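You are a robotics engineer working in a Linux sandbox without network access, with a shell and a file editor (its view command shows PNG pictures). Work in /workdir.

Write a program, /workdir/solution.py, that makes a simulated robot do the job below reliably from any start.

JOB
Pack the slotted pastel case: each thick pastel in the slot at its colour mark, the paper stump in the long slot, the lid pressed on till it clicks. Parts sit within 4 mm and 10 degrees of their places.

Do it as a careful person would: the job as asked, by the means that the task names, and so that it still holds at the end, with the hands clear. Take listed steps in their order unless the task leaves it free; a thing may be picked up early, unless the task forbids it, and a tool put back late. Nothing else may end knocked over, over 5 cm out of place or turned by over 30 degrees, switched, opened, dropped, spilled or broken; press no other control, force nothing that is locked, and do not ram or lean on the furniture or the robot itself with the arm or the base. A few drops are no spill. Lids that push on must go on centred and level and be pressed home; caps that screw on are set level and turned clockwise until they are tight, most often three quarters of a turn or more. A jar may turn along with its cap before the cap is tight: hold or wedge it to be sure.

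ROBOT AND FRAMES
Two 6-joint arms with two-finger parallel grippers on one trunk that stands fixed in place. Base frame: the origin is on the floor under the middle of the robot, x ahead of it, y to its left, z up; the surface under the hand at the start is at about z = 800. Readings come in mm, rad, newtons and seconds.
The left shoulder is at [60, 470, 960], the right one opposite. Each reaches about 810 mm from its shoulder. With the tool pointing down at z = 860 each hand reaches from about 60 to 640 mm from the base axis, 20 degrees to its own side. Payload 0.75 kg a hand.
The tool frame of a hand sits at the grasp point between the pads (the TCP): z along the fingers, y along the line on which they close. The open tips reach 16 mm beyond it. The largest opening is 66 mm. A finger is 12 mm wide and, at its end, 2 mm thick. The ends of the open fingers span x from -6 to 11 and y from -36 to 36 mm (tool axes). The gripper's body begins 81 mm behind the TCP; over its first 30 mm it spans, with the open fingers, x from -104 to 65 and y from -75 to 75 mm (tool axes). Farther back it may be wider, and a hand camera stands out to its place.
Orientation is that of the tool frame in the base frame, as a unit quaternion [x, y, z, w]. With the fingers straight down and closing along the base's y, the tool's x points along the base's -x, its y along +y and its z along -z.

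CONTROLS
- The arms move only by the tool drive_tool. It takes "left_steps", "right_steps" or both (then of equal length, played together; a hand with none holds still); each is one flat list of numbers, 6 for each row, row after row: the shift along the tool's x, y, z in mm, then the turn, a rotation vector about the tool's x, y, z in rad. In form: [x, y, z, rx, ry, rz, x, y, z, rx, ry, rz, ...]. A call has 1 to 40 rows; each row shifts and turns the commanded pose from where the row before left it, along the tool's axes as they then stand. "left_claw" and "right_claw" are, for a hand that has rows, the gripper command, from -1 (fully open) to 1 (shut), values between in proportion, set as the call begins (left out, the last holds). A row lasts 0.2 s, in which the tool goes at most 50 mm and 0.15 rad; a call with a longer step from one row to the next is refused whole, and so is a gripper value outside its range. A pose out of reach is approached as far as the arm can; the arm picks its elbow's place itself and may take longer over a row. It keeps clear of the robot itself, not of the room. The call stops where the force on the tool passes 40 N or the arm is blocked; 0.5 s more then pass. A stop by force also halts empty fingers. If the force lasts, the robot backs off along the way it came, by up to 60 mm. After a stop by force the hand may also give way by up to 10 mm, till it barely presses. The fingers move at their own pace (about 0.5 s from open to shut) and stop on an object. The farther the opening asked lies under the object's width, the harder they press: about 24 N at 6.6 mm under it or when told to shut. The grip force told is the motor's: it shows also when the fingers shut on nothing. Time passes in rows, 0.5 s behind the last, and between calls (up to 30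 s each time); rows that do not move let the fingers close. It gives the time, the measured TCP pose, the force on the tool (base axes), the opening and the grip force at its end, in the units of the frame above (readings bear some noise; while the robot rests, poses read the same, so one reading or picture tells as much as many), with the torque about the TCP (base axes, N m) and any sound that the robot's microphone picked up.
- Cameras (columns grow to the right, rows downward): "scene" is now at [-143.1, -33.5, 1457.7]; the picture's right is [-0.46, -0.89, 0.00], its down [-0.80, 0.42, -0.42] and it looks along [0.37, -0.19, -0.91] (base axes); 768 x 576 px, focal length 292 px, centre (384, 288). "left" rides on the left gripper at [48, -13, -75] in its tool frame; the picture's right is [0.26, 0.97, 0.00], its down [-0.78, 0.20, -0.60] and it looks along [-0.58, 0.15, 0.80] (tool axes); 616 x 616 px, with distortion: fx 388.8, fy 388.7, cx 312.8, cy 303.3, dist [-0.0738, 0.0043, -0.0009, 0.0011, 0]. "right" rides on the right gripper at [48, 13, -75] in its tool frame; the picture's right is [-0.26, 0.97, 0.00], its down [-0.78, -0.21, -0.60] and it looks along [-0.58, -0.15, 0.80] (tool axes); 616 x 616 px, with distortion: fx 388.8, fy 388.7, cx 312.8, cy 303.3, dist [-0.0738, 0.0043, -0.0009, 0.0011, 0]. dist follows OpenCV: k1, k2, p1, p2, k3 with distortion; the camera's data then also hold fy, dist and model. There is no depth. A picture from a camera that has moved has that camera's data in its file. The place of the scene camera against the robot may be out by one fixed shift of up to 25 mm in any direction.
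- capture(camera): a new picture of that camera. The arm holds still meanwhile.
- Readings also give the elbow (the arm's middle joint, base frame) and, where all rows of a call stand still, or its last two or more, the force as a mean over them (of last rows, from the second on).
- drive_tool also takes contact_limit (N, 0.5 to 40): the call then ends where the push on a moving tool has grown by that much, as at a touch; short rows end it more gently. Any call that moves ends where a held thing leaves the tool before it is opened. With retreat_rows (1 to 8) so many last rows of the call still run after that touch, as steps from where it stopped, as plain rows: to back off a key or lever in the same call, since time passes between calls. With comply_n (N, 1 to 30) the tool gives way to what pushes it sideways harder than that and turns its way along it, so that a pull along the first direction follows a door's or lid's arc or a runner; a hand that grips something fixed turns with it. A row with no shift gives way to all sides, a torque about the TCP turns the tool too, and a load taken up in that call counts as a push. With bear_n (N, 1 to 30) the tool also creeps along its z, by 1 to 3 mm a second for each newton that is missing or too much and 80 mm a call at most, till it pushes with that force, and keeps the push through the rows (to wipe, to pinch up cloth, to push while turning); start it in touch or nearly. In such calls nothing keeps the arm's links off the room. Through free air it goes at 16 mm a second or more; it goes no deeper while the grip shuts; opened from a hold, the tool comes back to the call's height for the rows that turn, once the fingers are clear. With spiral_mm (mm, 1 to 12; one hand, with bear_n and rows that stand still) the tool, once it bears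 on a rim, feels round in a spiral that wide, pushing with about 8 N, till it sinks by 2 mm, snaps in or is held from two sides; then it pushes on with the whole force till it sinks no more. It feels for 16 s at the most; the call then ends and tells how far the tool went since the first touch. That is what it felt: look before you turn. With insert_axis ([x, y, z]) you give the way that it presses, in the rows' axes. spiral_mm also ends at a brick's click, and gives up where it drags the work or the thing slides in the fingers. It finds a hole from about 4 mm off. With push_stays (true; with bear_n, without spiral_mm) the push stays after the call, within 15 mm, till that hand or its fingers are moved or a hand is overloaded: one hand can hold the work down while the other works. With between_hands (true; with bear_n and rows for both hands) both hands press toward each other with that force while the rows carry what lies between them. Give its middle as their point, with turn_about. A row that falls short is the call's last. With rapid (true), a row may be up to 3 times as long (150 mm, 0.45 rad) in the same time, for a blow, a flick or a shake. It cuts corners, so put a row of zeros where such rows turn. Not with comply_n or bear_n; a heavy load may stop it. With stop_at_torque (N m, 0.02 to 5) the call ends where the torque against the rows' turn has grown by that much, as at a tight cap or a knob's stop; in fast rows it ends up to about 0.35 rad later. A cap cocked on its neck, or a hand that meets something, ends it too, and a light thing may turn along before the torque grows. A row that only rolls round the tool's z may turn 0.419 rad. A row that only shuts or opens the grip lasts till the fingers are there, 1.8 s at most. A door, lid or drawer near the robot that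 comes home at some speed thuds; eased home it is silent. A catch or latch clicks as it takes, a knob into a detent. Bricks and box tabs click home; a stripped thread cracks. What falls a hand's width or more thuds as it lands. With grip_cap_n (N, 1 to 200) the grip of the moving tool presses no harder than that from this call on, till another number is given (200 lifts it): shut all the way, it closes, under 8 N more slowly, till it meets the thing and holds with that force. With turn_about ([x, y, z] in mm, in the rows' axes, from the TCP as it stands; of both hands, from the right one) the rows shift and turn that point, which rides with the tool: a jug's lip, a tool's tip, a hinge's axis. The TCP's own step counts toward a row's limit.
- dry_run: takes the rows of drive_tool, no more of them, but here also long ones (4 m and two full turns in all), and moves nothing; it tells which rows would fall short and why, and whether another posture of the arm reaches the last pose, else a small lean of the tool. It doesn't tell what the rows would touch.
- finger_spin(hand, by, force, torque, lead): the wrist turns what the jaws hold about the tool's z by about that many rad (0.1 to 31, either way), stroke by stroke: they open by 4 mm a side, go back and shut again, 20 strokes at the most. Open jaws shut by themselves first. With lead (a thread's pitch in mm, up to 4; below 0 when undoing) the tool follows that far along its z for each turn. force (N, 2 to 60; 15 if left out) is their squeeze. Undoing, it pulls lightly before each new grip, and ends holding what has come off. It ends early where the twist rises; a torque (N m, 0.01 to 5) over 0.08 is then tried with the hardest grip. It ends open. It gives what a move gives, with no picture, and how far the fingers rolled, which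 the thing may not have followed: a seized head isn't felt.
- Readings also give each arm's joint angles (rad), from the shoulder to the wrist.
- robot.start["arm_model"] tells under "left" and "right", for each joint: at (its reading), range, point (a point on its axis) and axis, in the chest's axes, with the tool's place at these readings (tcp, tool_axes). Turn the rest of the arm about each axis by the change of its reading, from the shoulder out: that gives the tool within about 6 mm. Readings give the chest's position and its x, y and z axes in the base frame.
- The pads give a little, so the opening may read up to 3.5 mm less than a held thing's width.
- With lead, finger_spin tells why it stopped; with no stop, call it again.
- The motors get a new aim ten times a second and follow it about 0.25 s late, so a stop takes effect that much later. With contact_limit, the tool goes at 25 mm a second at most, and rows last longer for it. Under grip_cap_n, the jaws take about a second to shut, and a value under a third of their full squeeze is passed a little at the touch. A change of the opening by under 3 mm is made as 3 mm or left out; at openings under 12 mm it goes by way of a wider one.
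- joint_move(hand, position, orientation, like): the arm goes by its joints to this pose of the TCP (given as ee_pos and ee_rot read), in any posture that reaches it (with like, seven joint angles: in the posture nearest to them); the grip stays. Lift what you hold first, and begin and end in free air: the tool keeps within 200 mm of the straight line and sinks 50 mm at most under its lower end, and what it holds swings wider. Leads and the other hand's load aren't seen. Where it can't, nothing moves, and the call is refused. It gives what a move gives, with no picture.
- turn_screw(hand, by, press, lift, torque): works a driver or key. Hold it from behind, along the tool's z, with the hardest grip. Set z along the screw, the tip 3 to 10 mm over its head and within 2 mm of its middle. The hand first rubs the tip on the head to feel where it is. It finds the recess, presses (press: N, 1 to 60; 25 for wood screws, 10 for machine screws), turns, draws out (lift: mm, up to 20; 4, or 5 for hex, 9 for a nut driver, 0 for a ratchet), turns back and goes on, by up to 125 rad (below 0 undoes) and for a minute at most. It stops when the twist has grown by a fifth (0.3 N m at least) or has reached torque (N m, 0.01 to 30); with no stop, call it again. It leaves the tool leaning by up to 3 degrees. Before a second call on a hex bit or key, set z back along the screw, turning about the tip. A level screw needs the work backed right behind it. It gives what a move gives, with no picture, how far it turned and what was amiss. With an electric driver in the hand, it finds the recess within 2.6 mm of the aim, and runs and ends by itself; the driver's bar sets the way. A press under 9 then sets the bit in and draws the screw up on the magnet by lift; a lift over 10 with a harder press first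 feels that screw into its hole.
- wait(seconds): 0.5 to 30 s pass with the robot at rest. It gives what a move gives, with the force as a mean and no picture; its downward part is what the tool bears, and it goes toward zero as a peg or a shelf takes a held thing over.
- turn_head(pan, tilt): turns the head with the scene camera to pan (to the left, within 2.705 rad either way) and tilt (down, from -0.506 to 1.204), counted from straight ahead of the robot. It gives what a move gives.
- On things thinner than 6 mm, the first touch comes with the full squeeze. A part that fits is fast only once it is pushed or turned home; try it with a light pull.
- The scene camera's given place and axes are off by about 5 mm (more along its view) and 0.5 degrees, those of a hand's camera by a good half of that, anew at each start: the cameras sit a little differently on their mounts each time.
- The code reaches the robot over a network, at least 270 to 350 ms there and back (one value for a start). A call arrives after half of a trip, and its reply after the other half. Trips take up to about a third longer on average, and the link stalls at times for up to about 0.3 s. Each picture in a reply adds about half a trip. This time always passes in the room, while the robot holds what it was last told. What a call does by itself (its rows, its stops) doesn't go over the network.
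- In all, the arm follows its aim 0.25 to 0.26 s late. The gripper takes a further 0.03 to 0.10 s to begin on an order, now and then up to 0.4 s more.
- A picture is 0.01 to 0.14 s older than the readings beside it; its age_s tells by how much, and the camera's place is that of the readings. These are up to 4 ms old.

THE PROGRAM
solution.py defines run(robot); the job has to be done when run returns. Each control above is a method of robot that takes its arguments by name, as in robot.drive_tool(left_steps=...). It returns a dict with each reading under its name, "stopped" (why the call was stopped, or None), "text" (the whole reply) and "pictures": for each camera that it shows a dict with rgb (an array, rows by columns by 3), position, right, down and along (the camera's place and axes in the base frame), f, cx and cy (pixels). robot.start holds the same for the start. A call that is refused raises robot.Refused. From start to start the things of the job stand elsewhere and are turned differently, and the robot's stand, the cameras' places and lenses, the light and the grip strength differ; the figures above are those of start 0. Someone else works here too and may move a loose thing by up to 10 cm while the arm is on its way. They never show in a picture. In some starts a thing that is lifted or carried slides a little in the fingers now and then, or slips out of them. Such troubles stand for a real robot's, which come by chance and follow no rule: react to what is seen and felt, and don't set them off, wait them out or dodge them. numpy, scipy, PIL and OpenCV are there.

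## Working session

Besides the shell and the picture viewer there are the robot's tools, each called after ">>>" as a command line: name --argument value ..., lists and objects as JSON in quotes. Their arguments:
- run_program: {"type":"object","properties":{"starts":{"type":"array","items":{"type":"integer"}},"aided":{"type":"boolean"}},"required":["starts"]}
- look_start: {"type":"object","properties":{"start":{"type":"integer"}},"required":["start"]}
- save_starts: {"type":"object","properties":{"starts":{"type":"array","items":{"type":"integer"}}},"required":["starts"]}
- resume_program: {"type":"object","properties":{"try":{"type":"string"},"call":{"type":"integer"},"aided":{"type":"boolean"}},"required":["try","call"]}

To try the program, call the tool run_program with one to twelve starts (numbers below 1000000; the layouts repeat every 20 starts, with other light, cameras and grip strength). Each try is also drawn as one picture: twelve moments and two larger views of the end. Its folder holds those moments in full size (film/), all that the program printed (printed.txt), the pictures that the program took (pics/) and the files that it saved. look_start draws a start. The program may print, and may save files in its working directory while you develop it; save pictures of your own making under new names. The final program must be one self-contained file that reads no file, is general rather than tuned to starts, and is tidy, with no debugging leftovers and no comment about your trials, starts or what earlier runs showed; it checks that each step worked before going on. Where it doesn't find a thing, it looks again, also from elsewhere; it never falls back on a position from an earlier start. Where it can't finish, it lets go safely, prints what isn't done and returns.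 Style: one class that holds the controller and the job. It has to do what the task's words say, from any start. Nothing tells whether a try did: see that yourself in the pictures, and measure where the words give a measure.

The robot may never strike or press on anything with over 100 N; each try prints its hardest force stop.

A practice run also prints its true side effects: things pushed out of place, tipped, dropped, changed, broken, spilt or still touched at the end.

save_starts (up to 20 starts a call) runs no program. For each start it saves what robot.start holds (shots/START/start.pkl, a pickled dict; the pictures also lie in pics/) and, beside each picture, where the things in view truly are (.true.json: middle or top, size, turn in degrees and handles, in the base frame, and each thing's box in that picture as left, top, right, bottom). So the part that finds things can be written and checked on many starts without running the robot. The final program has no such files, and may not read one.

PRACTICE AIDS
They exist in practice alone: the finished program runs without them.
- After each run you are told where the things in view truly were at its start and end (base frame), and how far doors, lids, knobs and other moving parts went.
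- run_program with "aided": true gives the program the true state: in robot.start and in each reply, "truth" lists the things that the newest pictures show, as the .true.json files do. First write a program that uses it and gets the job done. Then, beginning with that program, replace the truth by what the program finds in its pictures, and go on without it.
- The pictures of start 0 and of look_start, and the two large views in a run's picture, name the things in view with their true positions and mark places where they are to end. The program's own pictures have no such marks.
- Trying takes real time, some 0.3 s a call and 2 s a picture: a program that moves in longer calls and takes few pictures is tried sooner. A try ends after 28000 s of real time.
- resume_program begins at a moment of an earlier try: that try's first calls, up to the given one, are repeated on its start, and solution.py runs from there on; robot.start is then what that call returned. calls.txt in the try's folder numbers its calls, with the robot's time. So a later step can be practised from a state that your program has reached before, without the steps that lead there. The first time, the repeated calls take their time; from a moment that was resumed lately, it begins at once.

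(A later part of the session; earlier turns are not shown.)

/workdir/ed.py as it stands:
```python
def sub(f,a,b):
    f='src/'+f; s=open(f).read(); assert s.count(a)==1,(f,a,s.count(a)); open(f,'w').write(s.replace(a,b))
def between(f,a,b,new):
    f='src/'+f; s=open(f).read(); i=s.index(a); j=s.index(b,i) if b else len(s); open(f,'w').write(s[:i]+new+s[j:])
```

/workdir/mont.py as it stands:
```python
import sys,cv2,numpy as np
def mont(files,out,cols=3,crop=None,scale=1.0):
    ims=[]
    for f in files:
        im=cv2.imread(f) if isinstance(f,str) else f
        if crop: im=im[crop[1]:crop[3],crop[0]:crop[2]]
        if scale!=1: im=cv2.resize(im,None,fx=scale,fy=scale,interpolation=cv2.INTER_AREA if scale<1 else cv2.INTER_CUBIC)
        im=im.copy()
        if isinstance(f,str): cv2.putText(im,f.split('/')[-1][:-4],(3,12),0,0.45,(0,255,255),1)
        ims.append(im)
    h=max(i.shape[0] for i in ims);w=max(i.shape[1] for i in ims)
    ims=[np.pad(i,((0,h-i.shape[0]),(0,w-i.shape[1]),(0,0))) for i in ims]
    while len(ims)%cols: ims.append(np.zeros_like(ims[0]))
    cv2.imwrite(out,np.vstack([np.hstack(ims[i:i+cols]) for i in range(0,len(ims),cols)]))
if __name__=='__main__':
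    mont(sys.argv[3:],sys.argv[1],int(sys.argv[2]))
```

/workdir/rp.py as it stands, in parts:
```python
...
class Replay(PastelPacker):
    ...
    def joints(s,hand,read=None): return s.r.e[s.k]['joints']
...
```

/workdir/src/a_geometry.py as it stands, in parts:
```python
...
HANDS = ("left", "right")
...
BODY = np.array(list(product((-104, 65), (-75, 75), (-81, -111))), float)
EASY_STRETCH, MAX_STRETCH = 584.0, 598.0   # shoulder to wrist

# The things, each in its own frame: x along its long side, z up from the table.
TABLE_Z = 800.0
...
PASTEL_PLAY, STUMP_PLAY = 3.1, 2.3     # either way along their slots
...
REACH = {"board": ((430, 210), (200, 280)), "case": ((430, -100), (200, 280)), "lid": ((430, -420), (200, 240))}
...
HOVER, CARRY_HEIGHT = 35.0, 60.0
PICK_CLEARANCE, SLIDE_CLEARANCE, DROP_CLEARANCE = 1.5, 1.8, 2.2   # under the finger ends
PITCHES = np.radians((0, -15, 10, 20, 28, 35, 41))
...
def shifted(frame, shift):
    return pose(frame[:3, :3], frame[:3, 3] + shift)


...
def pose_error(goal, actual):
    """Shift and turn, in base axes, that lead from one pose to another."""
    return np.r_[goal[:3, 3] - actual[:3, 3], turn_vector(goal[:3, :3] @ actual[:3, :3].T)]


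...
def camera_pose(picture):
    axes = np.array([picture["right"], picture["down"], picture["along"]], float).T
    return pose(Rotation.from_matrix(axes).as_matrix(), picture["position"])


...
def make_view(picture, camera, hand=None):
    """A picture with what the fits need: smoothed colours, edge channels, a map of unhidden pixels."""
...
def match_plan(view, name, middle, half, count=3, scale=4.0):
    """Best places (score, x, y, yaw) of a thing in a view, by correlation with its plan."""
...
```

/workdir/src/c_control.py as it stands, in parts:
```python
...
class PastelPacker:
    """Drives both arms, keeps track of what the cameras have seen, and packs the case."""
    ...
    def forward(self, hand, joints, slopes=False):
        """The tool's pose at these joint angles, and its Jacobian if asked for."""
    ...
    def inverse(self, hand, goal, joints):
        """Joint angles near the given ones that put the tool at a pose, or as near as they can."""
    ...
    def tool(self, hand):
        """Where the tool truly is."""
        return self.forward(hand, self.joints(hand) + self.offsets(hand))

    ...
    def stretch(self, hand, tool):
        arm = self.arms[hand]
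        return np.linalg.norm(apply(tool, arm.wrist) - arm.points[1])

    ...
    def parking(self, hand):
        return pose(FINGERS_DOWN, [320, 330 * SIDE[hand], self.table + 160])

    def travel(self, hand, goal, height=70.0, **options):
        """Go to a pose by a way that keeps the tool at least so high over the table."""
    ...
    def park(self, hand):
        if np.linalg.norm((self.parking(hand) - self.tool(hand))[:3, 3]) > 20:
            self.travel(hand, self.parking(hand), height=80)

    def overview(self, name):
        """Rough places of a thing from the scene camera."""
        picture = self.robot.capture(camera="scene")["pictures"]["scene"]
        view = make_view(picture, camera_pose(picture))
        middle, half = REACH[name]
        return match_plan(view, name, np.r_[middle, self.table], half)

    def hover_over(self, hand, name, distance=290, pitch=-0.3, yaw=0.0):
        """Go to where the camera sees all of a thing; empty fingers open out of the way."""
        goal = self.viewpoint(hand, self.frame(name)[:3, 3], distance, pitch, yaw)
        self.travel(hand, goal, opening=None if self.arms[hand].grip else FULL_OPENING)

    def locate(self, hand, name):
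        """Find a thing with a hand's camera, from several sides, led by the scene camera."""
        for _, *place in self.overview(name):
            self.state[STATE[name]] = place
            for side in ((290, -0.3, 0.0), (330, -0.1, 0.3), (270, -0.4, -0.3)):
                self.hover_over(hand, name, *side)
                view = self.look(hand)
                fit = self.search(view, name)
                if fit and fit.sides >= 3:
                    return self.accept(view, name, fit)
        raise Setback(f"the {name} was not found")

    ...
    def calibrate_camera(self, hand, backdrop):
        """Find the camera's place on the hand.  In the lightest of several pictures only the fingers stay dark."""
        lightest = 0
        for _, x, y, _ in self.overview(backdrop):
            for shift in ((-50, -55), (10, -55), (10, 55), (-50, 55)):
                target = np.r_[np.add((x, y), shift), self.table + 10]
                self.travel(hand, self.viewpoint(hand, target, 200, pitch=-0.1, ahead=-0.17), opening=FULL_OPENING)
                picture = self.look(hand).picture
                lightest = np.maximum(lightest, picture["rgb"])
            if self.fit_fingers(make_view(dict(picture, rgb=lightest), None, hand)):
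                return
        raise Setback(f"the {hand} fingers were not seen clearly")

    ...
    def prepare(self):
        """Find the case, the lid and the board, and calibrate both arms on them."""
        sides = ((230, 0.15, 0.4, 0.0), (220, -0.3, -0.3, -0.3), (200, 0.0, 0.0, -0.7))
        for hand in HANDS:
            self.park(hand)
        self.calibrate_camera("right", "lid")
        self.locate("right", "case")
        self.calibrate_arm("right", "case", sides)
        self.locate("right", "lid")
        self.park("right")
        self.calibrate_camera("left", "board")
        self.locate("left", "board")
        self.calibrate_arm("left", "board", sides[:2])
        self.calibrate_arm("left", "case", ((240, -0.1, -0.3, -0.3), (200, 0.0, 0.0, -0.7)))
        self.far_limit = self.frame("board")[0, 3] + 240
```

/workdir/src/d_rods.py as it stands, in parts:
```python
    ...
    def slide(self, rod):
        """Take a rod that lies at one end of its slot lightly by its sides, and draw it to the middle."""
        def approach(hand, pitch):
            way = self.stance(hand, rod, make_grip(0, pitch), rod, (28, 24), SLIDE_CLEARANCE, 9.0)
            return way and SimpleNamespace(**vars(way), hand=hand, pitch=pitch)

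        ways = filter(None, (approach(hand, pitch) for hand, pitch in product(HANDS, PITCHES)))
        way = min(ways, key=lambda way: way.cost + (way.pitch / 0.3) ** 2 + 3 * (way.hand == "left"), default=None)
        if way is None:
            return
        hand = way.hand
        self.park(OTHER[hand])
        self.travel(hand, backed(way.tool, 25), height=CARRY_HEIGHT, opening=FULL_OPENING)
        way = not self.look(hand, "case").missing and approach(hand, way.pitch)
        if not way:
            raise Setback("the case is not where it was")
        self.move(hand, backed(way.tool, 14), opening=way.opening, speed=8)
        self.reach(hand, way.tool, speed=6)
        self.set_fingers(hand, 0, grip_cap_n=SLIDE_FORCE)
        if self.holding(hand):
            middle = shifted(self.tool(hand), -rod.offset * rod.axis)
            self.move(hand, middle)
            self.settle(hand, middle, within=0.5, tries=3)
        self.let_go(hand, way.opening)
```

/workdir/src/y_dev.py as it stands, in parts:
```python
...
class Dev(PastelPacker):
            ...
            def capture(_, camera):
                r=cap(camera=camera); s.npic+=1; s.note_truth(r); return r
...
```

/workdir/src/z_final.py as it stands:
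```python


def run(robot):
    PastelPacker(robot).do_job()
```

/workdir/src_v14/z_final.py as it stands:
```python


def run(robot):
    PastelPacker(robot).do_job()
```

```bash
cd /workdir && cp -r src src_v15 && cat > t101.py <<'EOF'
from rp import *
np.set_printoptions(precision=2)
for k in (0,7,16):
    st=pickle.load(open(f'shots/{k}/start.pkl','rb')); p=PastelPacker(SimpleNamespace(start=st))
    for h in HANDS:
        for sh in ((0,0,0),(50,0,120),(60,0,110)):
            g=shifted(p.parking(h),np.array(sh)); j=p.inverse(h,g,p.joints(h)); print(k,h,sh,j,pose_error(g,p.forward(h,j)),p.stretch(h,g).round())
    print(p.arms['left'].limits.T, st['pictures']['scene']['position'])
EOF
python t101.py; cat src/b_rods.py | sed -n 225,296p; grep -h "slide\|offsets\|fingers" runs/016_start189/events.txt runs/016_start194/events.txt runs/016_start181/events.txt runs/016_start183/events.txt runs/016_start192/events.txt | cut -c1-170
```

```text
0 left (0, 0, 0) [ 0.49 -0.15  2.08  0.    1.21  0.49] [ 0. -0.  0.  0.  0.  0.] 357.0
0 left (50, 0, 120) [ 0.42 -0.06  1.58  0.    1.63  0.42] [0.01 0.   0.   0.   0.   0.  ] 467.0
0 left (60, 0, 110) [ 0.41 -0.03  1.58  0.    1.6   0.41] [0.01 0.   0.   0.   0.   0.  ] 467.0
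0 right (0, 0, 0) [ 0.49 -0.15  2.08  0.    1.21  0.49] [ 0.  0.  0. -0.  0. -0.] 357.0
0 right (50, 0, 120) [ 0.42 -0.06  1.58  0.    1.63  0.42] [ 0.  0.  0. -0.  0. -0.] 467.0
0 right (60, 0, 110) [ 0.41 -0.03  1.58  0.    1.6   0.41] [ 0.  0.  0. -0.  0. -0.] 467.0
[[-3.05 -1.82  0.03 -3.05 -1.83 -3.05]
 [ 3.05  1.22  3.11  3.05  2.2   3.05]] [-143.1  -33.5 1457.7]
7 left (0, 0, 0) [ 0.49 -0.15  2.08  0.    1.21  0.49] [ 0. -0.  0.  0.  0. -0.] 356.0
7 left (50, 0, 120) [ 0.42 -0.06  1.58  0.    1.63  0.42] [ 0. -0.  0.  0.  0. -0.] 467.0
7 left (60, 0, 110) [ 0.41 -0.03  1.58  0.    1.6   0.41] [ 0. -0.  0.  0.  0. -0.] 467.0
7 right (0, 0, 0) [ 0.49 -0.15  2.08  0.    1.21  0.49] [ 0.02 -0.01  0.01 -0.    0.   -0.  ] 356.0
7 right (50, 0, 120) [ 0.42 -0.06  1.58  0.    1.63  0.42] [ 0.  0.  0. -0.  0.  0.] 467.0
7 right (60, 0, 110) [ 0.41 -0.03  1.58  0.    1.6   0.41] [ 0.  0.  0. -0.  0.  0.] 467.0
[[-3.05 -1.82  0.03 -3.05 -1.83 -3.05]
 [ 3.05  1.22  3.11  3.05  2.2   3.05]] [-102.5   -4.3 1493.7]
16 left (0, 0, 0) [ 0.49 -0.15  2.08  0.    1.21  0.49] [ 0. -0. -0.  0.  0.  0.] 356.0
16 left (50, 0, 120) [ 0.42 -0.06  1.58  0.    1.63  0.42] [ 0.01 -0.    0.    0.    0.    0.  ] 467.0
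16 left (60, 0, 110) [ 0.41 -0.03  1.58  0.    1.6   0.41] [ 0.02 -0.01  0.    0.    0.    0.  ] 467.0
16 right (0, 0, 0) [ 0.49 -0.15  2.08  0.    1.21  0.49] [ 0.02 -0.01  0.01 -0.    0.   -0.  ] 357.0
16 right (50, 0, 120) [ 0.42 -0.06  1.58  0.    1.63  0.42] [ 0.  0.  0. -0.  0.  0.] 467.0
16 right (60, 0, 110) [ 0.41 -0.03  1.58  0.    1.6   0.41] [ 0.  0.  0. -0.  0.  0.] 467.0
[[-3.05 -1.82  0.03 -3.05 -1.83 -3.05]
 [ 3.05  1.22  3.11  3.05  2.2   3.05]] [-107.7   -7.5 1486. ]
    return STUMP_HALF if name == STUMP else PASTEL_HALF


def colour_misfit(tone, name):
    """How far a tone lies from a rod's colour, in units of its usual scatter."""
    colour = np.array(TONES[name])
    scatter = [0.07, 0.04, 0.04] + 0.12 * abs(colour) + 0.07 * np.linalg.norm(colour) + 0.12 * (name == "black")
    return np.linalg.norm((tone[:3] - colour) / scatter)


def wrong_hue(tone, name):
    hue = np.array(TONES[name][1:])
    return np.linalg.norm(tone[1:3] - hue) > 0.45 + 0.35 * np.linalg.norm(hue)


def like_foam(tone):
    return np.linalg.norm(tone[1:3] - FOAM_TONE[1:]) < 0.3 and abs(tone[3] - FOAM_TONE[0]) < 0.29


def depth_of_colour(tone, name):
    """How far a tone lies on the way from what an empty place shows (0) to a rod's colour (1)."""
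    if name == "black":
        return -tone[0] / 0.8
    way = np.subtract(TONES[name], FOAM_TONE) + [0.1, 0, 0]
    return (tone[[3, 1, 2]] - FOAM_TONE - [0.1, 0, 0]) @ way / (way @ way)


def likeness_as(rod, name):
    """On the dark table the black pastel shows faintly all round, while a shadow has one or two strong edges."""
    return likeness(np.minimum(rod.marks, 0.36), rod.half) if name == "black" else rod.likeness


def merit(rod, name):
    """How likely it is, on a log scale, that something seen is the named rod rather than none."""
    if rod.tone is None or rod.half != half_length(name):
        return -99.0
    return ((likeness_as(rod, name) - 0.2) / 0.03 - 4 * np.log1p(colour_misfit(rod.tone, name) ** 2 / 6)
            - 25 * max(0.55 - depth_of_colour(rod.tone, name), 0) - min((rod.stray / 15) ** 2, 6))


def convincing(rod):
    if rod.stray > 15 or rod.misses or colour_misfit(rod.tone, rod.name) > 3.5:
        return False
    enough = SURE if not rod.examined else 0.275 if rod.name == "black" else 0.36
    return likeness_as(rod, rod.name) > enough


def sort_pale(rods, loyalty):
    """Give out the pale pastels' names anew, by how they differ from each other, which depends little on the light.

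    The loyalty is what it counts for a rod to keep its name.
    """
    pale = [rod for rod in rods if rod.name in PALE and rod.tone is not None]
    names = [rod.name for rod in pale]
    suits = np.reshape([rod.tone[[3, 1, 2]] @ TONES[name] for rod in pale for name in names], (len(pale), len(pale)))
    for row, column in zip(*linear_sum_assignment(suits + loyalty * np.eye(len(pale)), maximize=True)):
        pale[row].name = names[column]
    return rods


def name_rods(seen, names, settled):
    """Choose among things seen, apart from the settled rods, the ones that fit the names best."""
    kept = []
    for rod in sorted(seen, key=lambda rod: -max(merit(rod, name) + 3 * (name == STUMP) for name in NAMES)):
        if all(rod_distance(rod, other) > 12 for other in kept + settled):
            kept.append(rod)
    merits = np.reshape([max(merit(rod, name), 0) / (1 + rod.misses) for rod in kept for name in names],
                        (len(kept), len(names)))
    chosen = [pair for pair in zip(*linear_sum_assignment(merits, maximize=True)) if merits[pair] > 0]
    for row, column in chosen:
        kept[row].name = names[column]
    return sort_pale([kept[row] for row, _ in chosen], loyalty=0.004)
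[176 t1281] offsets whi+0.5 gre-0.5 tea-1.8 blu-0.8 pur+2.5 bla-2.0 cre-0.2 yel-0.5 pin+0.0 ora+1.2 red+0.0 bro-0.5 stu-0.2
[176 t1281] slide purple 2.5
[177 t1310] fingers right 0 10.5
[177 t1314] slide black -2.0
[186 t1363] offsets whi+0.5 gre-0.5 tea-1.5 blu-0.8 pur+2.5 bla-1.5 cre-0.5 yel-0.2 pin+0.5 ora+1.2 red+0.0 bro-0.2 stu+0.2
[186 t1363] slide purple 2.5
[195 t1421] offsets whi+0.5 gre-0.5 tea-1.8 blu-0.8 pur-0.5 bla-1.5 cre-0.2 yel-0.8 pin+0.0 ora+1.0 red+0.0 bro-0.5 stu+0.0
[164 t1201] offsets whi+0.2 gre+0.8 tea-1.0 blu+1.5 pur-0.5 bla+3.5 cre-1.0 yel-0.8 pin+2.0 ora+1.2 red-0.8 bro-0.5 stu-0.2
[164 t1201] slide black 3.5
[165 t1237] slide pink 2.0
[166 t1256] fingers right 0 0.0
[174 t1279] offsets whi+0.0 gre+0.8 tea-1.2 blu+1.5 pur-0.5 bla-1.8 cre-1.0 yel-0.2 pin+2.5 ora+1.2 red-0.8 bro-0.2 stu-0.2
[174 t1279] slide pink 2.5
[183 t1330] offsets whi+0.0 gre+0.8 tea-1.2 blu+1.2 pur-0.5 bla-2.0 cre-1.0 yel-0.2 pin+0.0 ora+1.2 red-0.8 bro-0.2 stu+0.0
[183 t1330] slide black -2.0
[192 t1389] offsets whi+0.0 gre+0.5 tea-1.5 blu+1.2 pur-0.8 bla-0.5 cre-1.0 yel-0.8 pin+0.0 ora+1.0 red-0.8 bro-0.5 stu+0.0
[71 t477] fingers left 21 26.2
[80 t566] fingers left 21 26.2
[161 t1199] offsets whi-0.5 gre-1.8 tea+2.2 blu+0.0 pur-0.8 bla+1.5 cre-0.2 yel-2.5 pin+0.0 ora-5.0 red+0.5 bro-1.5 stu-1.5
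[161 t1199] slide teal 2.25
[162 t1229] slide yellow -2.5
[163 t1256] slide orange -5.0
[172 t1300] offsets whi-0.5 gre-1.5 tea-1.8 blu+0.0 pur-0.5 bla+1.5 cre-0.2 yel-0.8 pin+0.0 ora+0.8 red+0.5 bro-1.2 stu-1.5
[121 t779] offsets whi+1.5 gre-2.2 tea+0.8 blu+2.5 pur+1.5 bla+1.2 cre-1.8
[142 t957] fingers left 21 26.5
[169 t1203] fingers left 21 26.2
[190 t1335] offsets whi+1.2 gre-2.5 tea+0.0 blu+2.2 pur+1.2 bla+1.5 cre-2.2 yel+3.8 pin-1.5 ora+2.0 red-0.2
[227 t1595] offsets whi+1.0 gre-2.8 tea+0.0 blu+2.0 pur+1.2 bla+1.2 cre-2.2 yel+4.5 pin-1.5 ora+2.0 red-0.5 bro+0.2 stu+0.5
[227 t1595] slide grey -2.75
[228 t1625] slide blue 2.0
[229 t1648] slide cream -2.25
[230 t1673] slide yellow 4.5
[231 t1695] slide orange 2.0
[243 t1758] offsets whi+0.8 gre-0.8 tea+0.0 blu+0.0 pur+1.2 bla+1.0 cre-0.5 yel-3.5 pin-1.8 ora+0.2 red-0.5 bro+0.2 stu+0.2
[243 t1758] slide yellow -3.5
[252 t1806] offsets whi+1.0 gre-0.5 tea+0.2 blu+0.0 pur+1.2 bla+1.2 cre-0.2 yel+1.0 pin-1.5 ora+0.2 red-0.5 bro+0.2 stu+0.2
[160 t1136] offsets whi+2.5 gre-0.5 tea+0.8 blu+1.5 pur-1.2 bla+0.0 cre+0.8 yel-2.8 pin-0.2 ora-2.2 red-1.2 bro-1.2 stu-1.0
[160 t1136] slide white 2.5
[161 t1169] slide yellow -2.75
[162 t1187] slide orange -2.25
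[171 t1227] offsets whi+0.0 gre-0.5 tea+0.8 blu+1.5 pur-1.2 bla+0.0 cre+0.8 yel+1.2 pin+0.0 ora+1.0 red-1.2 bro-1.0 stu-0.8
```

```bash
cd /workdir && ls -d src_v15 && diff -r src src_v15 && cat ed.py && cat > e1.py <<'EOF'
from ed import *
between('src/c_control.py','    def overview(self, name):','    def hover_over(','''    def overview(self, name):
        """Rough places of a thing: those that the scene camera suggests, then a grid over where it may be."""
        for hand in HANDS:
            self.travel(hand, shifted(self.parking(hand), OUT_OF_VIEW), height=80)
        picture = self.robot.capture(camera="scene")["pictures"]["scene"]
        middle, half = REACH[name]
        seen = match_plan(make_view(picture, camera_pose(picture)), name, np.r_[middle, self.table], half)
        grid = np.add(middle, list(product((-50, 70), (0, 140, -140))))
        return [place[1:] for place in seen] + [(x, y, np.pi / 2) for x, y in grid]

''')
sub('src/c_control.py','for _, *place in self.overview(name):','for place in self.overview(name):')
sub('src/c_control.py','for _, x, y, _ in self.overview(backdrop):','for x, y, _ in self.overview(backdrop):')
sub('src/c_control.py','''        for hand in HANDS:
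            self.park(hand)
        self.calibrate_camera("right", "lid")''','''        self.calibrate_camera("right", "lid")''')
sub('src/c_control.py','''        self.park("right")
        self.calibrate_camera("left", "board")''','''        self.calibrate_camera("left", "board")''')
sub('src/a_geometry.py','''EASY_STRETCH, MAX_STRETCH = 584.0, 598.0   # shoulder to wrist
''','''EASY_STRETCH, MAX_STRETCH = 584.0, 598.0   # shoulder to wrist
OUT_OF_VIEW = np.array([50.0, 0.0, 125.0])  # from its parking place, for a hand to hide nothing from the scene camera
''')
sub('src/a_geometry.py','DROP_CLEARANCE = 1.5, 1.8, 2.2','DROP_CLEARANCE = 1.5, 1.2, 2.2')
sub('src/d_rods.py','shifted(self.tool(hand), -rod.offset * rod.axis)','shifted(self.tool(hand), -np.clip(rod.offset, -PASTEL_PLAY, PASTEL_PLAY) * rod.axis)')
EOF
python e1.py && diff -r src_v15 src; awk 'length>120' src/[a-e]*.py
```

```text
src_v15
def sub(f,a,b):
    f='src/'+f; s=open(f).read(); assert s.count(a)==1,(f,a,s.count(a)); open(f,'w').write(s.replace(a,b))
def between(f,a,b,new):
    f='src/'+f; s=open(f).read(); i=s.index(a); j=s.index(b,i) if b else len(s); open(f,'w').write(s[:i]+new+s[j:])Traceback (most recent call last):
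  File "/workdir/e1.py", line 2, in <module>
    between('src/c_control.py','    def overview(self, name):','    def hover_over(','''    def overview(self, name):
    ~~~~~~~^^^^^^^^^^^^^^^^^^^^^^^^^^^^^^^^^^^^^^^^^^^^^^^^^^^^^^^^^^^^^^^^^^^^^^^^^^^^^^^^^^^^^^^^^^^^^^^^^^^^^^^^^^
            """Rough places of a thing: those that the scene camera suggests, then a grid over where it may be."""
            ^^^^^^^^^^^^^^^^^^^^^^^^^^^^^^^^^^^^^^^^^^^^^^^^^^^^^^^^^^^^^^^^^^^^^^^^^^^^^^^^^^^^^^^^^^^^^^^^^^^^^^
    ...<7 lines>...
    
    
    ''')
    ^^^^
  File "/workdir/ed.py", line 4, in between
    f='src/'+f; s=open(f).read(); i=s.index(a); j=s.index(b,i) if b else len(s); open(f,'w').write(s[:i]+new+s[j:])
                  ~~~~^^^
FileNotFoundError: [Errno 2] No such file or directory: 'src/src/c_control.py'
```

```bash
cd /workdir && sed -i "s#'src/#'#" e1.py && python e1.py && diff -r src_v15 src; awk 'length>120' src/[a-e]*.py; cat src/z_run.py build.sh final.sh; ./build.sh src/z_run.py && python -c "import solution"
```

```text
diff -r src_v15/a_geometry.py src/a_geometry.py
31a32
> OUT_OF_VIEW = np.array([50.0, 0.0, 125.0])  # from its parking place, for a hand to hide nothing from the scene camera
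81c82
< PICK_CLEARANCE, SLIDE_CLEARANCE, DROP_CLEARANCE = 1.5, 1.8, 2.2   # under the finger ends
---
> PICK_CLEARANCE, SLIDE_CLEARANCE, DROP_CLEARANCE = 1.5, 1.2, 2.2   # under the finger ends
diff -r src_v15/c_control.py src/c_control.py
325c325,327
<         """Rough places of a thing from the scene camera."""
---
>         """Rough places of a thing: those that the scene camera suggests, then a grid over where it may be."""
>         for hand in HANDS:
>             self.travel(hand, shifted(self.parking(hand), OUT_OF_VIEW), height=80)
327d328
<         view = make_view(picture, camera_pose(picture))
329c330,332
<         return match_plan(view, name, np.r_[middle, self.table], half)
---
>         seen = match_plan(make_view(picture, camera_pose(picture)), name, np.r_[middle, self.table], half)
>         grid = np.add(middle, list(product((-50, 70), (0, 140, -140))))
>         return [place[1:] for place in seen] + [(x, y, np.pi / 2) for x, y in grid]
338c341
<         for _, *place in self.overview(name):
---
>         for place in self.overview(name):
359c362
<         for _, x, y, _ in self.overview(backdrop):
---
>         for x, y, _ in self.overview(backdrop):
379,380d381
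<         for hand in HANDS:
<             self.park(hand)
385d385
<         self.park("right")
diff -r src_v15/d_rods.py src/d_rods.py
336c336
<             middle = shifted(self.tool(hand), -rod.offset * rod.axis)
---
>             middle = shifted(self.tool(hand), -np.clip(rod.offset, -PASTEL_PLAY, PASTEL_PLAY) * rod.axis)
def run(robot):
    p=Dev(robot)
    try: p.do_job()
    except Exception: print(traceback.format_exc()[-500:])
    p.save()
cat src/a_*.py src/b_*.py src/c_*.py src/d_*.py src/e_*.py src/y_dev.py ${1:-src/z_test.py} > solution.py 2>/dev/null; python3 -c "import solution"
cat src/a_*.py src/b_*.py src/c_*.py src/d_*.py src/e_*.py src/z_final.py > ${1:-solution.py}
```

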